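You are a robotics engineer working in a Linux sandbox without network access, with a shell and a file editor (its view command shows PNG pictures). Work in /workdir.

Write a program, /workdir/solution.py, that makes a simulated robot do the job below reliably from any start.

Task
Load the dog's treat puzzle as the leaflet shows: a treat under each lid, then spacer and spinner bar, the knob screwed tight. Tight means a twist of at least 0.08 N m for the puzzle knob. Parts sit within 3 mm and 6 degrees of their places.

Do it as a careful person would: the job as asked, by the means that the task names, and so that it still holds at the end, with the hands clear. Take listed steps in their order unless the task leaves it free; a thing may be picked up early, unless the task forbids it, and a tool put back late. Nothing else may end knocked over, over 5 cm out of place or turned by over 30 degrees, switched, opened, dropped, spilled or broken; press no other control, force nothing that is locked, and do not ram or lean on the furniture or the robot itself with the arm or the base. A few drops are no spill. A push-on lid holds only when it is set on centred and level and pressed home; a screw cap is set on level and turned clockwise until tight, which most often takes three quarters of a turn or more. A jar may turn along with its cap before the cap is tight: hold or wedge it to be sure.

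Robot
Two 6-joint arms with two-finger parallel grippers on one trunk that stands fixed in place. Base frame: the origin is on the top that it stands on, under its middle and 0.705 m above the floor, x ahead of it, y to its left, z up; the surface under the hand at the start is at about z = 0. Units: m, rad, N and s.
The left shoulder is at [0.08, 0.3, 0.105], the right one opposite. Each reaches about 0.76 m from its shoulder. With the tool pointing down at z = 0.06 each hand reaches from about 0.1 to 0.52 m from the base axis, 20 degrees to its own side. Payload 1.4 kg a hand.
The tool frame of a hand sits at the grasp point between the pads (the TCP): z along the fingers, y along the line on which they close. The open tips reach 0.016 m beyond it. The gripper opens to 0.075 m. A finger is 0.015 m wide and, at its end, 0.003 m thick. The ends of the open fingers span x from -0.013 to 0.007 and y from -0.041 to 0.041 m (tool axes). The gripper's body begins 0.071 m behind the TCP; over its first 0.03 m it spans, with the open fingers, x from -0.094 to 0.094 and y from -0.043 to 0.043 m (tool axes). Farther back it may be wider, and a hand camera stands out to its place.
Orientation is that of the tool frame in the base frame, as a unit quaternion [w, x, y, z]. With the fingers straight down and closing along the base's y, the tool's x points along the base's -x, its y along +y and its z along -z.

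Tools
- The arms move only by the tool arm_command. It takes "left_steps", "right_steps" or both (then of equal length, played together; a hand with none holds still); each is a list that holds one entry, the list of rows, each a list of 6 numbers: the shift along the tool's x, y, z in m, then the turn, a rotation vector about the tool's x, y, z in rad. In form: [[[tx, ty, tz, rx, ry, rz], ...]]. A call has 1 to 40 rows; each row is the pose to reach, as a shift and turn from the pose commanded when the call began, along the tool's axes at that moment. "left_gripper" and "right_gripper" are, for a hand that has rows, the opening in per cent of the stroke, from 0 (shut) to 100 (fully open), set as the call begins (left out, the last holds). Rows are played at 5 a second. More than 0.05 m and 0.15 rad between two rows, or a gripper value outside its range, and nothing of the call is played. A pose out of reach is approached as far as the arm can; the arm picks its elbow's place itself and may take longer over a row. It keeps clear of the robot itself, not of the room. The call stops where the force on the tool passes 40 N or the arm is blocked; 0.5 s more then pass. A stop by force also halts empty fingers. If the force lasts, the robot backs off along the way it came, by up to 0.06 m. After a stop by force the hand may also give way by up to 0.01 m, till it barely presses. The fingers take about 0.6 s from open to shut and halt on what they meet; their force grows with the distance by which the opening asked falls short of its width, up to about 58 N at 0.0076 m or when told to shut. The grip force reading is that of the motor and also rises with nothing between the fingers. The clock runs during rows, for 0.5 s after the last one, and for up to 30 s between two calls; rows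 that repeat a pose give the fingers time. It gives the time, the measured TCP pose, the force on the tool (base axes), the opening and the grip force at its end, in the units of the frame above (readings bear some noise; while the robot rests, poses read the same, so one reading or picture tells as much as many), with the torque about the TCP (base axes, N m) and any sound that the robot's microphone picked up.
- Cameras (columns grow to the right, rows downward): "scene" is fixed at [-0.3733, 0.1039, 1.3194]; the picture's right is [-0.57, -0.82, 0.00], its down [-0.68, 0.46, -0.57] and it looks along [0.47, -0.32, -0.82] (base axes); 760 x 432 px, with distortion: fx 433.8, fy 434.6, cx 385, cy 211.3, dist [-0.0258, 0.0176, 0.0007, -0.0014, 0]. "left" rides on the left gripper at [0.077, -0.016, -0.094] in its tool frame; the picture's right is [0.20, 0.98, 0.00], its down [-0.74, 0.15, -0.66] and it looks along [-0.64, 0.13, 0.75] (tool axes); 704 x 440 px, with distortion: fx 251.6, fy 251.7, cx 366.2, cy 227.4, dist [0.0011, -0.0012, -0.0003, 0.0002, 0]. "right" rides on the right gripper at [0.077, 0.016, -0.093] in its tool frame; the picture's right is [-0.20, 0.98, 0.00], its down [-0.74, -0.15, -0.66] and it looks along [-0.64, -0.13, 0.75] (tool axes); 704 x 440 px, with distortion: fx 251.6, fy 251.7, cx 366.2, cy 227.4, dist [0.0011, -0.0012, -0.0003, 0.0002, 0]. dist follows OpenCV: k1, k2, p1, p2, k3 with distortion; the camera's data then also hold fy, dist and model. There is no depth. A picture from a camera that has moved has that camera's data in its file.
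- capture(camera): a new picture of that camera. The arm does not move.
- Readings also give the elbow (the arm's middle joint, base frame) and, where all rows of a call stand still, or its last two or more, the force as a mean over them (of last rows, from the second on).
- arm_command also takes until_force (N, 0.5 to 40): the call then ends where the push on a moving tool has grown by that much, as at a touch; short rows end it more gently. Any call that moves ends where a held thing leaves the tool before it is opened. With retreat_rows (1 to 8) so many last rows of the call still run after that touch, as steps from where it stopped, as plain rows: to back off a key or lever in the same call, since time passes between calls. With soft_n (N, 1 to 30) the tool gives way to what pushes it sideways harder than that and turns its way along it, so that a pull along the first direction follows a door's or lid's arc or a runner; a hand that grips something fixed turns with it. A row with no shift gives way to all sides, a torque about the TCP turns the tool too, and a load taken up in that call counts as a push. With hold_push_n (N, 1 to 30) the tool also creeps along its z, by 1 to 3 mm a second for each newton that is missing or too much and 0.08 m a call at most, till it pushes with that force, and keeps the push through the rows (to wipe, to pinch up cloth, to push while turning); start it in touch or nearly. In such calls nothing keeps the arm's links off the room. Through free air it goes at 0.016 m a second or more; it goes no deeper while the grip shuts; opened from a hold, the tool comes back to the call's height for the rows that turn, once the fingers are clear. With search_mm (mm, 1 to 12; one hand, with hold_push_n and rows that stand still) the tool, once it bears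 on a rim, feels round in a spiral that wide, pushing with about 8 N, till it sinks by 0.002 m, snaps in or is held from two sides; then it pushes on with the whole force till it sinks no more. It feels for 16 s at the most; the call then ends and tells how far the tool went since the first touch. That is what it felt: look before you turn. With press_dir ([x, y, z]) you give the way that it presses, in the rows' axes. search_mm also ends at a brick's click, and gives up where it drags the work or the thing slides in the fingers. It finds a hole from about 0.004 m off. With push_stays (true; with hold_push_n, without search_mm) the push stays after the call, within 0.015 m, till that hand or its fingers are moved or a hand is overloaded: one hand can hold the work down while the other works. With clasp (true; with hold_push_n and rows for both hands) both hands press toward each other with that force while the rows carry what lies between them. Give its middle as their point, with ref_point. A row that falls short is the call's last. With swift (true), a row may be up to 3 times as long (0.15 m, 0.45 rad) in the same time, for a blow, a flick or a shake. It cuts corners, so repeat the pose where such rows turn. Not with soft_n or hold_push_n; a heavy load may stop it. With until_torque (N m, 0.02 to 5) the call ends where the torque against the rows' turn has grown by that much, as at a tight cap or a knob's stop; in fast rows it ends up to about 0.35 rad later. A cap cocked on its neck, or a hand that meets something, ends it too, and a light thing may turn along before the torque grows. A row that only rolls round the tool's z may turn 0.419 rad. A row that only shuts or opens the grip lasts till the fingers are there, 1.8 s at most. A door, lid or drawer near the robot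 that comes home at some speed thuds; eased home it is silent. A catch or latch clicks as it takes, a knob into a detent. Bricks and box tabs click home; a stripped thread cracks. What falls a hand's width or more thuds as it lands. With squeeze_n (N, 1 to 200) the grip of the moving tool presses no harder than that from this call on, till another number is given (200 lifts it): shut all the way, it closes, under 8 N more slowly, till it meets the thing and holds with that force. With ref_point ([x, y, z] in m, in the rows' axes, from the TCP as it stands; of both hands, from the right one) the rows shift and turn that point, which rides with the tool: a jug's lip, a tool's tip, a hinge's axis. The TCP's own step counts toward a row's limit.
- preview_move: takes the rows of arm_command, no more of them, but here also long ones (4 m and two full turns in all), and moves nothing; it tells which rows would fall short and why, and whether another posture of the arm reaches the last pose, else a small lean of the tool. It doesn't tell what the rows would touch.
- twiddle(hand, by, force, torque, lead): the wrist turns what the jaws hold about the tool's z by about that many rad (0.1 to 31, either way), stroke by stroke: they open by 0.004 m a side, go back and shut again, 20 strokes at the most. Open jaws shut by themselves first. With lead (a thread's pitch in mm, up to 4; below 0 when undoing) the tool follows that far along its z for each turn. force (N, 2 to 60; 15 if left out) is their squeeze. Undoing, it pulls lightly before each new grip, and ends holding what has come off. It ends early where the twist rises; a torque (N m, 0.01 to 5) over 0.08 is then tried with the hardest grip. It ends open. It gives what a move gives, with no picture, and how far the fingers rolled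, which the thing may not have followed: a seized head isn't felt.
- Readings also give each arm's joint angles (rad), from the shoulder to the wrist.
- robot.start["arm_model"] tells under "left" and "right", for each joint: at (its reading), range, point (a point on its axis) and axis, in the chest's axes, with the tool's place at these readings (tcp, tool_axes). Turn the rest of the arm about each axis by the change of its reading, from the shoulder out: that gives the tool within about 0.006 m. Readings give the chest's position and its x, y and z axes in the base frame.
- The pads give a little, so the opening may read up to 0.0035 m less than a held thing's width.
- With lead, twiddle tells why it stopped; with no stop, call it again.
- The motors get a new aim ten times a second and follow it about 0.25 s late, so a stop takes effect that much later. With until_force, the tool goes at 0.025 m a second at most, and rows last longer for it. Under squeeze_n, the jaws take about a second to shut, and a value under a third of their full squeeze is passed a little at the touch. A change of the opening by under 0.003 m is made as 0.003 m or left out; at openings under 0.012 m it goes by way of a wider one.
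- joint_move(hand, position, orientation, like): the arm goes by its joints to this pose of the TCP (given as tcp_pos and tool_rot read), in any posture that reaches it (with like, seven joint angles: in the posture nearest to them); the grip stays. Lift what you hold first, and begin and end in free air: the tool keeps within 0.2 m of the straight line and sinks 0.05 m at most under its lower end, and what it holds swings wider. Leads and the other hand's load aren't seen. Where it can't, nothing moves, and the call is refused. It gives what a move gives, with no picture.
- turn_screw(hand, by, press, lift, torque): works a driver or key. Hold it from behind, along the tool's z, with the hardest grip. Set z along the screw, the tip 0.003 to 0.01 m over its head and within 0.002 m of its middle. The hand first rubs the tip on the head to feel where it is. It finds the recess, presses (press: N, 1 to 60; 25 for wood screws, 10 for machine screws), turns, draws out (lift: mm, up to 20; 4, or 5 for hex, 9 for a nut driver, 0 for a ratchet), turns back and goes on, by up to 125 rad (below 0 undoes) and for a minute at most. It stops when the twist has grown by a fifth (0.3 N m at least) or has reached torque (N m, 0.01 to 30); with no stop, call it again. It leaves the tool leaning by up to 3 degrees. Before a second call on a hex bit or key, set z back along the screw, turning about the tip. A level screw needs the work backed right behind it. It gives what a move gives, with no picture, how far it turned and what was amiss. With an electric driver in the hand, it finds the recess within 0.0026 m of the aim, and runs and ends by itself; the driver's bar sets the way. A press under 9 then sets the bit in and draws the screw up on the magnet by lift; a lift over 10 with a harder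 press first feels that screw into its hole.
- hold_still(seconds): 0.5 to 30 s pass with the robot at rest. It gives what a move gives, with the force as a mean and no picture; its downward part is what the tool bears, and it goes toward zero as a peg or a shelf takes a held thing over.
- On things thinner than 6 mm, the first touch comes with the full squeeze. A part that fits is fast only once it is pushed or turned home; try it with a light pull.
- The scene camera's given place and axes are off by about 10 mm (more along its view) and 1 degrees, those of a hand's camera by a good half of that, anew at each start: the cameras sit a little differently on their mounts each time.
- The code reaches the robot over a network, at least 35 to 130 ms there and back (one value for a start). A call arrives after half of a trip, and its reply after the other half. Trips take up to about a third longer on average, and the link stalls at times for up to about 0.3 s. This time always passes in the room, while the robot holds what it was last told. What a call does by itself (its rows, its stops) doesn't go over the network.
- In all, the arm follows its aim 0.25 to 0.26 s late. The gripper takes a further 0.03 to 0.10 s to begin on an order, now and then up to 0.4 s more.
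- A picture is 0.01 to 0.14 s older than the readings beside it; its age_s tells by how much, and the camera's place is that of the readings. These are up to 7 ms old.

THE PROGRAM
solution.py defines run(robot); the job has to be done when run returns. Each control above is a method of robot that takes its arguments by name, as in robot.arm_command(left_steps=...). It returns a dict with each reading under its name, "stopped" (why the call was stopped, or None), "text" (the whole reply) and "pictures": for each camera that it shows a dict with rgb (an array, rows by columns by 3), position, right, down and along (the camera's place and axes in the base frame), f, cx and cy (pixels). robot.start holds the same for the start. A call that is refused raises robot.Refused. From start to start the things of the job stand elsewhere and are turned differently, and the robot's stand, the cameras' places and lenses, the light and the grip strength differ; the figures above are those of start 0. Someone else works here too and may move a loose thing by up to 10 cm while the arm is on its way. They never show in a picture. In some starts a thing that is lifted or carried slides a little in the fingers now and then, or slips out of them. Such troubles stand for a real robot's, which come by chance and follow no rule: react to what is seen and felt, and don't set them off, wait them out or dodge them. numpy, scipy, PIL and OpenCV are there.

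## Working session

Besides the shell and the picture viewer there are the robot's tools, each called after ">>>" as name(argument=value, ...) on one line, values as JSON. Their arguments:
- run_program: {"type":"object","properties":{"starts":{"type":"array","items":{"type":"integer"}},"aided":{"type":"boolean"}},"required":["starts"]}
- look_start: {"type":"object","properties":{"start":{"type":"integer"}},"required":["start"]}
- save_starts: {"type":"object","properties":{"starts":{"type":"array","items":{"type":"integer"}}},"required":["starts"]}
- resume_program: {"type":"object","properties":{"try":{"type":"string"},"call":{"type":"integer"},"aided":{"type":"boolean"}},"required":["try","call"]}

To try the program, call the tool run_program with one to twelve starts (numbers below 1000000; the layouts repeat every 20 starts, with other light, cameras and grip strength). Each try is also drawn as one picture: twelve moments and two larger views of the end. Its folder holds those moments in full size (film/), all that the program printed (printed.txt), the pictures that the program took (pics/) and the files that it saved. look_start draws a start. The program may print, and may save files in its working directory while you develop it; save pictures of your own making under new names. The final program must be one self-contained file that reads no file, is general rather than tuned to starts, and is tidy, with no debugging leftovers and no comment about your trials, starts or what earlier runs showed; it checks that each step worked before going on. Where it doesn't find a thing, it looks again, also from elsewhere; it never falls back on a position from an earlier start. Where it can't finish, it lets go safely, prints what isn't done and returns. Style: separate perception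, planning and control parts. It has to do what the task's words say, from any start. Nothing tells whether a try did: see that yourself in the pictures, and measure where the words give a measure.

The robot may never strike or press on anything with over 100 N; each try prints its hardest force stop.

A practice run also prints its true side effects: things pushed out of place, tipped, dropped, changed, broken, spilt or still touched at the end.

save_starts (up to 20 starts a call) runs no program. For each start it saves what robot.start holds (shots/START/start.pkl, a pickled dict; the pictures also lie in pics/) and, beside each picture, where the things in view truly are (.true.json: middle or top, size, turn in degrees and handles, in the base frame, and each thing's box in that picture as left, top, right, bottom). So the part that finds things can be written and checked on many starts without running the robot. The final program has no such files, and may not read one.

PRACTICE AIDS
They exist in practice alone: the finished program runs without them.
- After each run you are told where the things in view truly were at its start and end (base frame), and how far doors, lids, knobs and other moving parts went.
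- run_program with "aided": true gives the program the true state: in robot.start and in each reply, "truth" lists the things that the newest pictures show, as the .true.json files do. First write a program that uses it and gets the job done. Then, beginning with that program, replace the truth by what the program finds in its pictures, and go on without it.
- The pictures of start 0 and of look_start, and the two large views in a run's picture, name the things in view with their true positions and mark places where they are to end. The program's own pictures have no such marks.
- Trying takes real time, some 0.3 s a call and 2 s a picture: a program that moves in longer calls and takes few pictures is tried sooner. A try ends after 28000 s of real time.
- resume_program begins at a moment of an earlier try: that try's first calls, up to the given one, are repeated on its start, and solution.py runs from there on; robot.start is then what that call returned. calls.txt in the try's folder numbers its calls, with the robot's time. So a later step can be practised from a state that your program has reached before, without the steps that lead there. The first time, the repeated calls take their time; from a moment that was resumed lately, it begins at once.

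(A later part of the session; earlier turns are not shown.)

```bash
cd /workdir && wc -l src/*.py && cat src/00_head.py src/10_geometry.py src/20_shapes.py
```

```text
   15 src/00_head.py
  148 src/10_geometry.py
  247 src/20_shapes.py
  196 src/30_fit.py
  123 src/35_calibration.py
   97 src/37_search.py
  249 src/40_scene.py
  315 src/50_planning.py
  152 src/60_control.py
  300 src/70_job.py
   93 src/90_dev.py
 1935 total
"""Load the dog's treat puzzle: treats, lids, spacer, spinner bar and knob, in the leaflet's order.

The file has five parts: geometry, the shapes of the things, perception, planning and control.
The hand cameras fit the known shapes to the edges in their pictures. The puzzle doubles as the
target on which the arms' joint readings are calibrated.
"""

from dataclasses import dataclass, field
from functools import cached_property, lru_cache

import cv2
import numpy as np
from scipy.spatial import ConvexHull
from scipy.spatial.transform import Rotation

# ----------------------------------------------------------------------------
# Geometry: poses are 4 x 4 matrices in the robot's base frame
# ----------------------------------------------------------------------------

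UP = np.array([0.0, 0.0, 1.0])
DOWN = np.diag([-1.0, 1.0, -1.0])       # tool axes with the fingers straight down


def unit(v):
    v = np.asarray(v, float)
    return v / np.maximum(np.linalg.norm(v, axis=-1, keepdims=True), 1e-12)


def wrap(angle, period=2 * np.pi):
    return (angle + period / 2) % period - period / 2


def turn(rotvec):
    rotvec = np.array(rotvec, float)
    return Rotation.from_rotvec(rotvec.reshape(-1, 3)).as_matrix().reshape(rotvec.shape + (3,))


def rotvec_of(rot):
    return Rotation.from_matrix(rot).as_rotvec()


def turn_z(angle):
    return turn(np.multiply.outer(angle, UP))


def turn_onto(a, b):
    """The smallest rotation that takes direction a to direction b."""
    a, b = unit(a), unit(b)
    axis = np.cross(a, b)
    return turn(unit(axis) * np.arctan2(np.linalg.norm(axis), a @ b))


def pose(rot=np.eye(3), pos=np.zeros(3)):
    rot, pos = np.asarray(rot, float), np.asarray(pos, float)
    out = np.zeros(np.broadcast_shapes(rot.shape[:-2], pos.shape[:-1]) + (4, 4))
    out[..., :3, :3], out[..., :3, 3], out[..., 3, 3] = rot, pos, 1.0
    return out


def inverse(frame):
    rot = np.swapaxes(frame[..., :3, :3], -1, -2)
    return pose(rot, -np.einsum("...ij,...j->...i", rot, frame[..., :3, 3]))


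def apply(frame, points):
    """Points (n, 3) taken from the frame, or from a stack of frames, to its parent."""
    return np.asarray(points) @ np.swapaxes(frame[..., :3, :3], -1, -2) + frame[..., None, :3, 3]


def shifted(frame, offset):
    out = np.array(frame)
    out[..., :3, 3] += offset
    return out


def nudged(frame, step):
    """The frame shifted by step[:3] and turned about its own origin by step[3:]."""
    return pose(turn(step[3:]) @ frame[:3, :3], frame[:3, 3] + step[:3])


def step_between(a, b):
    """The step for which nudged(a, step) is b."""
    return np.r_[b[:3, 3] - a[:3, 3], rotvec_of(b[:3, :3] @ a[:3, :3].T)]


def between(a, b, count):
    """Evenly spaced poses after a, up to and including b."""
    step = step_between(a, b)
    share = np.arange(1, count + 1)[:, None] / count
    return pose(turn(share * step[3:]) @ a[:3, :3], a[:3, 3] + share * step[:3])


def tilt_of(frame):
    return np.arccos(np.clip(frame[..., 2, 2], -1.0, 1.0))


def yaw_of(frame):
    rot = turn_onto(frame[:3, 2], UP) @ frame[:3, :3]
    return np.arctan2(rot[1, 0], rot[0, 0])


def gap_xy(a, b):
    return np.linalg.norm(np.asarray(a)[..., :2] - np.asarray(b)[..., :2], axis=-1)


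def pose_gap(frames, frame):
    """How far poses are from a given one, in metres, with 0.1 m for a radian."""
    cosine = (np.einsum("...ij,ij->...", frames[..., :3, :3], frame[:3, :3]) - 1.0) / 2
    return np.linalg.norm(frames[..., :3, 3] - frame[:3, 3], axis=-1) + 0.1 * np.arccos(np.clip(cosine, -1.0, 1.0))


class Kinematics:
    """Forward and inverse kinematics of one arm, from the robot's own description."""

    JOINTS = [0, 1, 3, 4, 5, 6]
    SQUARE = np.array([0.0, 0.0, np.pi / 2, np.pi / 2, np.pi / 2, 0.0])   # upper arm up, tool down

    def __init__(self, start, side):
        model, chest = start["arm_model"][side], np.array(start["chest position"])
        self.limits = np.array(model["range"])[self.JOINTS]
        self.zero = np.array(model["at"])[self.JOINTS]
        self.points = np.array(model["point"])[self.JOINTS] + chest
        self.axes = unit(np.array(model["axis"])[self.JOINTS])
        self.home = pose(turn(rotvec_of(np.array(model["tool_axes"]).T)), np.array(model["tcp"]) + chest)
        links = self.links(self.SQUARE)
        self.points = np.array([apply(link, [p])[0] for link, p in zip(links, self.points)])
        self.axes = np.round([link[:3, :3] @ a for link, a in zip(links, self.axes)])
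        self.home = pose(DOWN, (links[5] @ self.home)[:3, 3])
        self.zero = self.SQUARE
        self.base = np.r_[self.points[0, :2], 0.0]
        self.wrist = np.r_[self.points[5, :2], self.points[4, 2]]

    def links(self, q):
        """How far each link has moved from its place in the square posture: (..., 6, 4, 4)."""
        q = np.asarray(q, float)
        rot = turn((q - self.zero)[..., None] * self.axes)
        out = pose(rot, self.points - np.einsum("...ij,...j->...i", rot, self.points))
        for joint in range(1, 6):
            out[..., joint, :, :] = out[..., joint - 1, :, :] @ out[..., joint, :, :]
        return out

    def forward(self, q):
        return self.links(q)[..., 5, :, :] @ self.home

    def solve(self, tools):
        """Joint angles (elbow up) for a stack of tool poses; NaN where they are out of reach."""
        move = np.reshape(tools, (-1, 4, 4)) @ inverse(self.home)
        wrist = apply(move, [self.wrist])[:, 0] - self.base
        swing = np.arctan2(wrist[:, 1], wrist[:, 0])
        rot = turn_z(-swing) @ move[:, :3, :3]
        pitch = np.arctan2(rot[:, 0, 2], rot[:, 2, 2])
        side = -np.arcsin(np.clip(rot[:, 1, 2], -1.0, 1.0))
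        roll = np.arctan2(rot[:, 1, 0], rot[:, 1, 1])
        upper, fore = self.points[2] - self.points[1], self.points[3] - self.points[2]
        a, b, drop = np.linalg.norm(upper), np.linalg.norm(fore), self.points[3, 2] - self.wrist[2]
        out = np.hypot(wrist[:, 0], wrist[:, 1]) + drop * np.sin(pitch) - (self.points[1, 0] - self.base[0])
        high = wrist[:, 2] + drop * np.cos(pitch) - self.points[1, 2]
        cosine = (out ** 2 + high ** 2 - a * a - b * b) / (2 * a * b)
        bend = np.arccos(np.where(np.abs(cosine) < 1.0, cosine, np.nan))
        shoulder = np.arctan2(out, high) - np.arctan2(b * np.sin(bend), a + b * np.cos(bend))
        elbow = bend - np.arctan2(fore[0], fore[2])
        q = np.c_[swing, shoulder, elbow, pitch - shoulder - elbow, side, roll] * self.axes.sum(axis=1)
        return (q + self.zero).reshape(np.shape(tools)[:-2] + (6,))


# ----------------------------------------------------------------------------
# The shapes of the things
# ----------------------------------------------------------------------------

MM = 1e-3


@dataclass(frozen=True)
class Colour:
    """A paint as ranges of lightness, saturation and hue (degrees); see View for the units."""

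    lightness: tuple
    saturation: tuple
    hue: tuple = (-180, 180)

    def likeness(self, tones):
        def within(value, limits, soft):
            return np.clip(np.minimum(value - limits[0], limits[1] - value) / soft + 1.0, 0.0, 1.0)

        middle = np.mean(self.hue)
        hue = middle + wrap(np.degrees(np.arctan2(tones[..., 2], tones[..., 1])) - middle, 360.0)
        return (within(tones[..., 0], self.lightness, 12.0) * within(hue, self.hue, 7.0)
                * within(np.hypot(tones[..., 1], tones[..., 2]), self.saturation, 10.0))


BEECH = Colour((50, 100), (15, 60), (74, 100))
SHADED_BEECH = Colour((25, 100), (15, 70), (65, 100))
DOWEL = Colour((30, 100), (14, 62), (68, 100))
RED = Colour((15, 85), (30, 150), (15, 40))
BLUE = Colour((10, 85), (22, 150), (-105, -60))
GREEN = Colour((15, 90), (20, 150), (125, 165))
YELLOW = Colour((45, 100), (46, 150), (85, 108))
ORANGE = Colour((35, 90), (38, 150), (50, 72))
BROWN = Colour((8, 60), (30, 80), (34, 52))
BLACK = Colour((0, 45), (0, 16))
GREY = Colour((0, 60), (0, 18))
STEEL = Colour((10, 100), (0, 70))
WHITE = Colour((45, 100), (0, 10))
TABLE = Colour((25, 85), (25, 80), (42, 78))


def ring(radius, sides=32, phase=0.0):
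    angle = phase + 2 * np.pi * np.arange(sides) / sides
    return radius * np.c_[np.cos(angle), np.sin(angle)]


def oblong(half_x, half_y):
    return np.array([[1, 1], [-1, 1], [-1, -1], [1, -1]]) * [half_x, half_y]


def at_height(outline, height):
    return np.c_[outline, np.full(len(outline), height)]


def prism(outline, low, high):
    return np.r_[at_height(outline, low), at_height(outline, high)]


def barrel(radius, low, high, bevel):
    return np.r_[prism(ring(radius), low + bevel, high - bevel), prism(ring(radius - bevel), low, high)]


class Solid:
    """A convex body, given by its corners in millimetres. One with no colour only hides others."""

    def __init__(self, corners, colour=None):
        hull = ConvexHull(np.asarray(corners) * MM)
        face, corner = np.nonzero(hull.neighbors > np.arange(len(hull.neighbors))[:, None])
        other = hull.neighbors[face, corner]
        bent = np.sum(hull.equations[face, :3] * hull.equations[other, :3], axis=1) < 1.0 - 1e-9
        ends = hull.simplices[face[:, None], (corner[:, None] + [1, 2]) % 3]
        self.colour, self.corners = colour, hull.points[hull.vertices]
        self.planes = np.unique(np.round(hull.equations, 9), axis=0)
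        self.edges = hull.points[ends[bent]]
        self.sides = hull.equations[np.c_[face, other][bent]]

    def outline(self, eye):
        """The silhouette's edges, each with a direction that points off the body."""
        facing = self.sides @ np.r_[eye, 1.0] > 0
        edges = self.edges[facing[:, 0] != facing[:, 1]]
        return edges, edges[:, 0] - self.corners.mean(axis=0)

    def distance(self, points):
        """A lower bound of the distance to the body; negative inside it."""
        return np.max(points @ self.planes[:, :3].T + self.planes[:, 3], axis=-1)

    def hides(self, eye, points, margin):
        start = self.planes @ np.r_[eye, 1.0] - margin
        slope = (points - eye) @ self.planes[:, :3].T
        cross = -start / np.where(np.abs(slope) < 1e-12, 1e-12, slope)
        enter = np.max(np.where(slope < 0, cross, 0.0), axis=1)
        return enter < np.minimum(np.min(np.where(slope < 0, np.inf, cross), axis=1), 0.998)


class Rim:
    """The border of a level face, in millimetres: that of a hole in it, or its crease with the sides in view."""

    def __init__(self, outline, height, colour, hole=True, up=1.0):
        corners = at_height(outline, height) * MM
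        self.colour, self.hole, self.up = colour, hole, up
        self.edges = np.stack([corners, np.roll(corners, -1, axis=0)], axis=1)
        self.away = (self.edges.mean(axis=1) - corners.mean(axis=0)) * (-1.0 if hole else 1.0)

    def outline(self, eye):
        rays = unit(eye - self.edges[:, 0])
        sight = (rays[:, 2] * self.up > 0.25) & (self.hole | (np.sum(rays * self.away, axis=1) > 0))
        return self.edges[sight], self.away[sight]


@dataclass(eq=False)
class Shape:
    solids: list
    rims: list = field(default_factory=list)

    def __post_init__(self):
        self.corners = np.concatenate([solid.corners for solid in self.solids])

    @cached_property
    def skin(self):
        """Points along the edges, some millimetres apart."""
        edges = np.concatenate([solid.edges for solid in self.solids])
        points = np.concatenate([np.linspace(a, b, 2 + int(np.linalg.norm(b - a) / (9 * MM))) for a, b in edges])
        points = points[np.argsort(-np.linalg.norm(points - self.corners.mean(axis=0), axis=1))]
        return points[np.unique(np.floor(points / (7 * MM)), axis=0, return_index=True)[1]]


# The puzzle's frame lies in the middle of its top, with x toward the leaflet and y to the left.
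PUZZLE_HEIGHT = 36 * MM
BOARD_HEIGHT = 9 * MM
POST_TOP = 61 * MM
WELL_DEPTH = 30 * MM
PLUG_LENGTH = 9 * MM
WELLS = {   # middle, radius to the corners, number of sides, direction of the first corner
    "hexagonal": ((49.8, -62.0), 22.8, 6, np.pi / 6),
    "triangular": ((44.8, 62.0), 32.6, 3, 0.0),
    "square": ((-49.8, -62.0), 26.6, 4, np.pi / 4),
    "round": ((-49.8, 62.0), 21.0, 32, 0.0),
}
BLOCK = Solid(prism(oblong(100, 120), -33, 0), SHADED_BEECH)
POST = Solid(barrel(4, -1, 61, 0.8), STEEL)
LEAFLET = Shape([Solid([[x, y, z] for x, z in [(122, -36), (257, 231), (318, -36)] for y in (-211, 211)])])
PUZZLE = Shape([BLOCK, POST], [Rim(oblong(100, 120), 0, BEECH, hole=False)]
               + [Rim(middle + ring(*outline), 0, BEECH) for middle, *outline in WELLS.values()])

# A finger in the tool's frame, with y counted outward from its pad.
FINGER_BLADE = np.array([[5.5, -0.3, 15], [-7, -0.7, 12], [6.3, 1.9, 13.5], [-7, 1.3, 12],
                         [7, 6.5, -14], [7, 0, -14], [-66.7, 3, -52.5], [7, 3, -56]])
FINGER_BACK = np.array([[7, 6.5, -14], [0, 3, -14], [7.2, 21.7, -51.2], [3, 26, -61],
                        [4, 5, -66], [-50, 5, -66], [-50, 20, -66]])
PALM = Solid(prism(oblong(47, 66) - [37, 0], -100, -59))
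BODY = Solid(prism(oblong(51, 49) - [41, 0], -100, -59))
CAMERAS = {side: Solid(prism(oblong(46, 19) + [56, y], -125, -71)) for side, y in [("left", -19), ("right", 19)]}
WRIST = Solid(prism(ring(42, 8) - [44, 0], -200, -100))
FULL_OPENING = 75 * MM

# The robot's own stand, in the base frame: the trunk's pole and the arms' feet.
STAND = [Solid(prism(ring(42, 12), 0, 900))] + [
    Solid(prism(outline + [60, y], 0, height))
    for y in (-300, 300) for outline, height in [(ring(50, 16), 150), (oblong(38, 102), 26)]]


@lru_cache(maxsize=None)
def gripper(opening):
    """The gripper's shape at this opening."""
    return Shape([Solid((corners + [0, opening / MM / 2, 0]) * [1, side, 1], GREY)
                  for corners in (FINGER_BLADE, FINGER_BACK) for side in (-1, 1)] + [PALM])


@dataclass(eq=False)
class Kind:
    """A kind of part. Its frame lies in its middle, with z up along its axis; lengths are in metres."""

    name: str
    shape: Shape
    paint: tuple                # its usual saturation and hue
    patch: np.ndarray           # the outline that it roughly covers in a picture laid out from above
    turns: int                  # in how many positions round its axis it looks the same; 0 for all
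    width: float                # across the place where it is gripped
    hold: float                 # the height of that place in its frame
    depth: float                # how far beyond the TCP the pads take that place
    squeeze: float = 25.0
    flats: int = 0              # from how many sides flat faces can be gripped; 0 for a round grip
    topple: float = 10.0        # degrees of tilt from which it surely falls back on its base

    @property
    def foot(self):
        return -self.shape.corners[:, 2].min()


def lid(name, colour, paint, flange):
    _, radius, sides, phase = WELLS[name]
    plug = radius - 1.7 / np.cos(np.pi / sides)
    shape = Shape([Solid(prism(ring(flange, sides, phase), -8.5, -4.5), colour),
                   Solid(prism(ring(plug, sides, phase), -17.5, -8), colour),
                   Solid(np.r_[prism(ring(9), -4.5, 16), at_height(ring(7.5), 17.5)], DOWEL)])
    return Kind(name + " lid", shape, paint, ring(26 * MM), sides % 32, 18 * MM, 6.5 * MM, 7.5 * MM)


def bores(radius, height, colour):
    return [Rim(ring(radius), height, colour), Rim(ring(radius), -height, colour, up=-1.0)]


LIDS = {"triangular": lid("triangular", YELLOW, (65, 94), 41.0),
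        "hexagonal": lid("hexagonal", GREEN, (62, 145), 27.5),
        "round": lid("round", RED, (85, 31), 25.0),
        "square": lid("square", BLUE, (70, -79), 32.5)}
TREAT = Kind("treat",
             Shape([Solid(np.r_[prism(oblong(9.5, 6.5), -6, 6), prism(oblong(6.5, 9.5), -6, 6),
                                prism(oblong(6.5, 6.5), -9, 9)], BROWN)]),
             (56, 42), ring(12 * MM), 4, 19 * MM, 3 * MM, 11.5 * MM, squeeze=4.5, flats=4, topple=20.0)
SPACER = Kind("spacer", Shape([Solid(barrel(12, -18, 18, 1), DOWEL)], bores(4.5, 18, DOWEL)),
              (40, 82), oblong(21 * MM, 12 * MM), 0, 24 * MM, 5 * MM, 7 * MM, topple=18.0)
BAR = Kind("spinner bar", Shape([Solid(prism(oblong(85, 13), -6, 6), ORANGE)], bores(4.5, 6, ORANGE)),
           (70, 62), oblong(85 * MM, 15 * MM), 2, 26 * MM, 0.0, 11.5 * MM, flats=2, topple=0.0)
KNOB = Kind("knob", Shape([Solid(prism(ring(14.5, 12), -8, 8), BLACK)]),
            (0, 0), ring(16 * MM), 0, 28 * MM, 0.0, 11 * MM, topple=30.0)
KINDS = [TREAT, *LIDS.values(), SPACER, BAR, KNOB]


@dataclass(eq=False)
class Task:
    """A step of the leaflet: a kind of part and its place in the puzzle's frame."""

    name: str
    kind: Kind
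    place: np.ndarray
    entry: float                # how far above that place the part begins to go in
    release: float = 0.0        # how far above that place it is let go
    cavity: Solid = None        # the well that takes it


def leaflet_steps():
    def at(middle, height, yaw=0.0):
        return pose(turn_z(yaw), np.r_[np.multiply(middle, MM), height])

    spacer, bar, knob = 2 * SPACER.foot, 2 * BAR.foot, 2 * KNOB.foot
    steps = [Task(f"treat in the {name} well", TREAT, at(middle, TREAT.foot - WELL_DEPTH), WELL_DEPTH, WELL_DEPTH,
                  Solid(prism(middle + ring(*outline), -100, 100)))
             for name, (middle, *outline) in WELLS.items()]
    steps += [Task(f"{name} lid", LIDS[name], at(middle, LIDS[name].foot - PLUG_LENGTH), PLUG_LENGTH)
              for name, (middle, *_) in WELLS.items()]
    return steps + [Task("spacer", SPACER, at((0, 0), spacer / 2), POST_TOP),
                    Task("spinner bar", BAR, at((0, 0), spacer + bar / 2, np.pi / 2), POST_TOP - spacer),
                    Task("knob", KNOB, at((0, 0), spacer + bar + knob / 2), POST_TOP - spacer - bar,
                         POST_TOP - spacer - bar)]
```

```bash
cd /workdir && cat src/30_fit.py src/35_calibration.py
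```

```text
# ----------------------------------------------------------------------------
# Perception: fitting a shape to the edges in a picture
# ----------------------------------------------------------------------------

TONE_WEIGHTS = np.array([0.7, 1.0, 1.0])
EDGE_BIAS = 0.25        # pixels by which all edges of a thing may seem to lie too far out or in


def spread_of(shift, spin):
    """The covariance of a pose from the standard deviations of its shift (m) and turn (degrees)."""
    return np.diag(np.r_[np.broadcast_to(shift, 3), np.radians(np.broadcast_to(spin, 3))] ** 2)


def turned_spread(rot, spread):
    both = np.kron(np.eye(2), rot)
    return both @ spread @ both.T


def camera_of(picture):
    axes = np.c_[picture["right"], picture["down"], picture["along"]]
    return pose(turn(rotvec_of(axes)), picture["position"])


class View:
    """A picture with its camera's pose. Its tones are CIELAB with a and b freed of the shading."""

    def __init__(self, picture, camera):
        smooth = cv2.GaussianBlur(picture["rgb"].astype(np.float32) / 255, (0, 0), 0.7)
        self.tones = cv2.cvtColor(smooth, cv2.COLOR_RGB2Lab)
        self.tones[..., 1:] *= 100.0 / (np.maximum(self.tones[..., :1], 15.0) + 16.0)
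        self.size = np.array(smooth.shape[1::-1])
        self.focal = np.array([picture["f"], picture["fy"]])
        self.centre = np.array([picture["cx"], picture["cy"]])
        self.lens = np.array(picture["dist"], float)
        self.camera = camera
        self.screens = []       # (shape, pose) of what may hide things

    @property
    def eye(self):
        return self.camera[:3, 3]

    def project(self, points):
        local = (points - self.eye) @ self.camera[:3, :3]
        flat = np.clip(local[..., :2] / np.maximum(local[..., 2:], 1e-3), -3.0, 3.0)
        square = np.minimum(np.sum(flat ** 2, axis=-1, keepdims=True), 4.0)
        k1, k2, p1, p2, _ = self.lens
        flat = flat * (1 + k1 * square + k2 * square ** 2 + 2 * (flat @ [p2, p1])[..., None]) + square * [p2, p1]
        return flat * self.focal + self.centre

    def colours(self, pixels):
        grid = pixels.reshape(len(pixels), -1, 2).astype(np.float32)
        tones = cv2.remap(self.tones, grid, None, cv2.INTER_LINEAR, borderMode=cv2.BORDER_REPLICATE)
        return tones.reshape(pixels.shape[:-1] + (3,))

    def frames(self, pixels, border=4):
        return np.all((pixels > border) & (pixels < self.size - border), axis=-1)

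    def open_pixels(self):
        """A mask of the pixels that no screen covers."""
        covered = np.zeros(self.size[::-1], np.uint8)
        for shape, frame in self.screens:
            for solid in shape.solids:
                ends = apply(frame, solid.edges.reshape(-1, 3)).reshape(-1, 2, 3)
                points = np.concatenate(np.linspace(ends[:, 0], ends[:, 1], 9))
                points = points[(points - self.eye) @ self.camera[:3, 2] > 0.02]
                if len(points) > 2:
                    cv2.fillConvexPoly(covered, cv2.convexHull(self.project(points).astype(np.int32)), 1)
        return cv2.dilate(covered, np.ones((5, 5), np.uint8)) == 0

    def shows(self, points, own=None):
        """Which points are in the picture and not hidden, other than by their own shape."""
        seen = self.frames(self.project(points))
        for shape, frame in self.screens:
            if shape is own:
                continue
            eye, local = apply(inverse(frame), [self.eye])[0], apply(inverse(frame), points)
            for solid in shape.solids:
                seen &= ~solid.hides(eye, local, 1.0 * MM)
        return seen


class Contour:
    """Points along the visible outline of a shape, and how they move in the picture with its pose."""

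    def __init__(self, view, shape, frame):
        eye = apply(inverse(frame), [view.eye])[0]
        extent = np.ptp(shape.corners, axis=0).max() / np.linalg.norm(eye)
        spacing = np.clip(extent / 40, 1.5 / view.focal[0], 5.0 / view.focal[0])
        self.pieces = [piece for piece in shape.solids + shape.rims if piece.colour]
        points, along, away, owner = self.sample(eye, spacing)
        free = np.ones(len(points), bool)
        for solid in shape.solids:
            own = np.array([piece is solid for piece in self.pieces])[owner]
            seam = np.array([isinstance(piece, Solid) and piece.colour == solid.colour for piece in self.pieces])[owner]
            free &= own | ~solid.hides(eye, points + seam[:, None] * (points - eye), -0.05 * MM)
        points, owner = apply(frame, points[free]), owner[free]
        along, away = along[free] @ frame[:3, :3].T, away[free] @ frame[:3, :3].T
        seen = view.shows(points, shape)
        self.share = seen.sum() / max(len(seen), 1)
        self.points, self.owner, along, away = points[seen], owner[seen], along[seen], away[seen]

        across = unit(np.cross(self.points - view.eye, along))
        across *= np.where(np.sum(across * away, axis=1) < 0, -1.0, 1.0)[:, None]
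        self.pixels = view.project(self.points)
        self.tangents = unit(view.project(self.points + 1e-4 * along) - self.pixels)
        normals = self.tangents[:, ::-1] * [1, -1]
        gain = np.sum((view.project(self.points + 1e-4 * across) - self.pixels) * normals, axis=1)[:, None] / 1e-4
        self.normals = normals * np.sign(gain)
        self.motion = np.abs(gain) * np.c_[across, np.cross(self.points - frame[:3, 3], across)]

    def sample(self, eye, spacing):
        parts = []
        for index, piece in enumerate(self.pieces):
            edges, away = piece.outline(eye)
            length = np.linalg.norm(unit(edges[:, 0] - eye) - unit(edges[:, 1] - eye), axis=1)
            spots = np.arange(spacing / 2, length.sum(), spacing)
            which = np.searchsorted(np.cumsum(length), spots)
            share = (np.cumsum(length)[which] - spots) / length[which]
            run = edges[which, 0] - edges[which, 1]
            parts.append((edges[which, 1] + share[:, None] * run, unit(run), away[which], np.full(len(which), index)))
        return [np.concatenate(column) for column in zip(*parts)]

    def edges(self, view, reach):
        """The best few edges across each point, within reach: their offsets (pixels) and merits."""
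        steps = np.arange(-np.ceil(reach) - 3.0, np.ceil(reach) + 3.1, 0.5)
        line = self.pixels[:, None] + steps[:, None] * self.normals[:, None]
        before, tones, after = (view.colours(line + k * self.tangents[:, None]) for k in (-1.0, 0.0, 1.0))
        tones = (before + tones + after) / 3
        rise = np.linalg.norm((tones[:, 7:-3] - tones[:, 3:-7]) * TONE_WEIGHTS, axis=2)
        slant = np.linalg.norm((after - before)[:, 6:-6] * TONE_WEIGHTS, axis=2)
        like = np.zeros(tones.shape[:2])
        for index, piece in enumerate(self.pieces):
            like[self.owner == index] = piece.colour.likeness(tones[self.owner == index])
        last, peak, following = rise[:, :-2], rise[:, 1:-1], rise[:, 2:]
        merit = (peak ** 2 / (peak ** 2 + 3.0 ** 2 + 3.0 * slant ** 2) * (peak >= last) * (peak > following)
                 * like[:, 2:-10] * (1.0 - 0.35 * like[:, 11:-1]))
        offset = steps[6:-6] + 0.25 * (following - last) / np.maximum(2 * peak - last - following, 1e-6)
        best = np.argsort(-merit, axis=1)[:, :4]
        return np.take_along_axis(offset, best, 1).clip(-99, 99), np.take_along_axis(merit, best, 1)


@dataclass
class Match:
    pose: np.ndarray
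    information: np.ndarray     # what the picture alone tells about the pose
    support: float = 0.0        # mean merit of the edges that lie on the visible outline
    share: float = 0.0          # how much of the outline is in view
    count: int = 0


def blend(frame, spread, match):
    """A pose and its covariance after taking in a match, and how much the match surprised (chi squared)."""
    weight = np.linalg.solve(np.eye(6) + match.information @ spread, match.information)
    step = step_between(frame, match.pose)
    return nudged(frame, spread @ weight @ step), spread - spread @ weight @ spread, step @ weight @ step


def fit(view, shape, start, spread, rounds=4):
    """The pose near start at which the shape's outline lies best on the picture's edges."""
    rng = np.random.default_rng(0)
    prior = np.zeros((7, 7))
    prior[:6, :6], prior[6, 6] = np.linalg.inv(spread), EDGE_BIAS ** -2
    frame, search = start, spread
    for _ in range(rounds):
        contour = Contour(view, shape, frame)
        if len(contour.points) < 10:
            return Match(start, np.zeros((6, 6)))
        doubt = np.sqrt(np.quantile(np.sum(contour.motion @ search * contour.motion, axis=1), 0.8))
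        offset, merit = contour.edges(view, np.clip(2.5 * doubt, 2.5, 45.0))
        motion = np.c_[contour.motion, np.ones(len(offset))]
        back = np.r_[step_between(frame, start), 0.0]

        def pulls(steps, width):
            return merit * np.exp(-0.5 * ((offset - (steps @ motion.T)[..., None]) / width) ** 2)

        def worth(steps, width):
            return pulls(steps, width).max(axis=2).sum(axis=1) - np.sum((steps - back) @ prior * (steps - back), axis=1)

        steps, widest = np.zeros((1, 7)), np.clip(doubt / 3, 1.0, 5.0)
        if doubt > 2.0:
            drawn = np.c_[rng.normal(size=(300, 6)) @ np.linalg.cholesky(search).T, np.zeros(300)]
            steps = np.r_[steps, drawn[np.argsort(-worth(drawn, widest))[:12]]]
        for width in np.geomspace(widest, max(widest / 4, 0.6), 6):
            pull = pulls(steps, width)
            scale = 1.0 / (pull.sum(axis=2) + 0.25) / width ** 2
            data = np.swapaxes(motion * (pull.sum(axis=2) * scale)[..., None], 1, 2) @ motion
            wish = ((pull * offset).sum(axis=2) * scale) @ motion + prior @ back
            steps = np.linalg.solve(data + prior, wish[..., None])[..., 0]
        best = np.argmax(worth(steps, width))
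        frame, data = nudged(frame, steps[best, :6]), data[best]
        search = np.linalg.inv(np.linalg.inv(search) * 9 + data[:6, :6] * 0.002)
    information = data[:6, :6] - np.outer(data[:6, 6], data[6, :6]) / (data[6, 6] + prior[6, 6])
    support = pulls(steps[best][None], 1.0).max(axis=2).mean()
    return Match(frame, information, support, contour.share, len(offset))


# ----------------------------------------------------------------------------
# Perception: calibrating the arms on the puzzle and the cameras on the fingers
# ----------------------------------------------------------------------------

SIDES = ("left", "right")
VIEW_DOUBT = spread_of(0.5 * MM, 0.15)      # what no calibration tells about a camera's pose


def tool_reading(reply, side):
    w, x, y, z = reply[side + "_tool_rot"]
    return pose(Rotation.from_quat([x, y, z, w]).as_matrix(), reply[side + "_tcp_pos"])


class Calibration:
    """A Kalman filter over each arm's joint offsets, foot and camera seat, and the puzzle's pose."""

    ARM = {"left": np.arange(0, 18), "right": np.arange(18, 36)}
    SEAT = {side: slots[12:] for side, slots in ARM.items()}
    PUZZLE = np.arange(36, 42)

    def __init__(self, start):
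        self.arms = {side: Kinematics(start, side) for side in SIDES}
        self.homes = {side: np.r_[0.0, self.arms[side].solve(tool_reading(start, side))[1:]] for side in SIDES}
        self.seats = {side: inverse(tool_reading(start, side)) @ camera_of(start["pictures"][side]) for side in SIDES}
        arm = np.r_[np.radians([0.8, 0.8, 0.8, 2.5, 2.5, 3.0]) ** 2,
                    np.diag(spread_of(2.5 * MM, [0.4, 0.4, 0.01])), np.diag(spread_of(5 * MM, 0.5))]
        self.state, self.spread = np.zeros(42), np.diag(np.r_[arm, arm, np.zeros(6)])
        self.origin = None

    @property
    def puzzle(self):
        return nudged(self.origin, self.state[self.PUZZLE])

    def faults(self, side, state=None):
        """The arm's joint offsets, and the displacement that brings its tool back home in spite of them."""
        offsets, foot, _ = (self.state if state is None else state)[self.ARM[side]].reshape(3, 6)
        read, true = self.arms[side].forward([self.homes[side], self.homes[side] + offsets])[:, :3, 3]
        return offsets, nudged(pose(pos=read), foot) @ pose(pos=-true)

    def tool(self, side, joints, state=None):
        offsets, foot = self.faults(side, state)
        return foot @ self.arms[side].forward(joints + offsets)

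    def joints(self, side, tools):
        """The joint readings at which the tool truly has these poses."""
        offsets, foot = self.faults(side)
        return self.arms[side].solve(inverse(foot) @ tools) - offsets

    def seat(self, side, state=None):
        state = self.state if state is None else state
        return nudged(self.seats[side], state[self.SEAT[side]])

    def camera(self, side, joints, state=None):
        return self.tool(side, joints, state) @ self.seat(side, state)

    def joints_behind(self, side, picture):
        """The joint readings that go with a picture."""
        return self.arms[side].solve(camera_of(picture) @ inverse(self.seats[side]))

    def place_puzzle(self, frame):
        """Forget where the puzzle stood; it is now somewhere near this pose."""
        self.origin = pose(turn_z(yaw_of(frame)), np.r_[frame[:2, 3], PUZZLE_HEIGHT])
        self.state[self.PUZZLE] = self.spread[self.PUZZLE] = self.spread[:, self.PUZZLE] = 0.0
        self.spread[np.ix_(self.PUZZLE, self.PUZZLE)] = spread_of([0.04, 0.04, 0.001], [0.1, 0.1, 10.0])

    def loosen_puzzle(self, shift, spin):
        """Allow for the puzzle having been pushed a little."""
        self.spread[np.ix_(self.PUZZLE, self.PUZZLE)] += spread_of([shift, shift, 0.0], [0.0, 0.0, spin])

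    def linearise(self, seen, slots, state):
        """How the pose seen(state) moves with these entries of the state."""
        slope, middle = np.zeros((6, len(state))), seen(state)
        for slot in slots:
            slope[:, slot] = step_between(middle, seen(state + 1e-5 * (np.arange(len(state)) == slot))) / 1e-5
        return slope

    def doubt(self, side, joints, frame):
        """How far a thing at this pose may seem displaced through the faults of the arm's calibration."""
        camera, seat = self.camera(side, joints), self.SEAT[side]
        slope = self.linearise(lambda state: camera @ inverse(self.camera(side, joints, state)) @ frame,
                               self.ARM[side], self.state)
        return slope @ self.spread @ slope.T + slope[:, seat] @ VIEW_DOUBT @ slope[:, seat].T

    def learn(self, side, seen, slots, measure):
        """Update the state from measure(expected pose, its covariance), which gives a Match or None.

        Returns the likeliest pose of the target in that picture, or None."""
        state, seat = self.state, self.SEAT[side]
        slope = self.linearise(seen, slots, state)
        noise = slope[:, seat] @ VIEW_DOUBT @ slope[:, seat].T
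        expected = slope @ self.spread @ slope.T + noise
        match = measure(seen(state), expected)
        if match is None:
            return None
        surprise = blend(seen(state), expected, match)[2]
        if surprise > 25.0:     # something has been pushed; the calibration is not to blame
            noise = noise + expected * surprise / 6
        likeliest = blend(seen(state), slope @ self.spread @ slope.T + noise, match)[0]
        self.surprise = surprise
        for _ in range(3):
            slope = self.linearise(seen, slots, state)
            expected = slope @ self.spread @ slope.T + noise
            gain = self.spread @ slope.T @ np.linalg.solve(np.eye(6) + match.information @ expected, match.information)
            state = self.state + gain @ (step_between(seen(state), match.pose) + slope @ (state - self.state))
        spread = self.spread - gain @ slope @ self.spread
        self.state, self.spread = state, (spread + spread.T) / 2
        return likeliest

    def learn_seat(self, side, joints, measure):
        camera = self.camera(side, joints)
        self.learn(side, lambda state: camera @ inverse(self.seat(side, state)), self.SEAT[side], measure)

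    def learn_arm(self, side, joints, measure):
        """Learn from a sight of the puzzle. Returns where the camera then truly stood, or None."""
        camera = self.camera(side, joints)

        def seen(state):
            return camera @ inverse(self.camera(side, joints, state)) @ nudged(self.origin, state[self.PUZZLE])

        puzzle = self.learn(side, seen, np.r_[self.ARM[side], self.PUZZLE], measure)
        return None if puzzle is None else self.puzzle @ inverse(puzzle) @ camera
```

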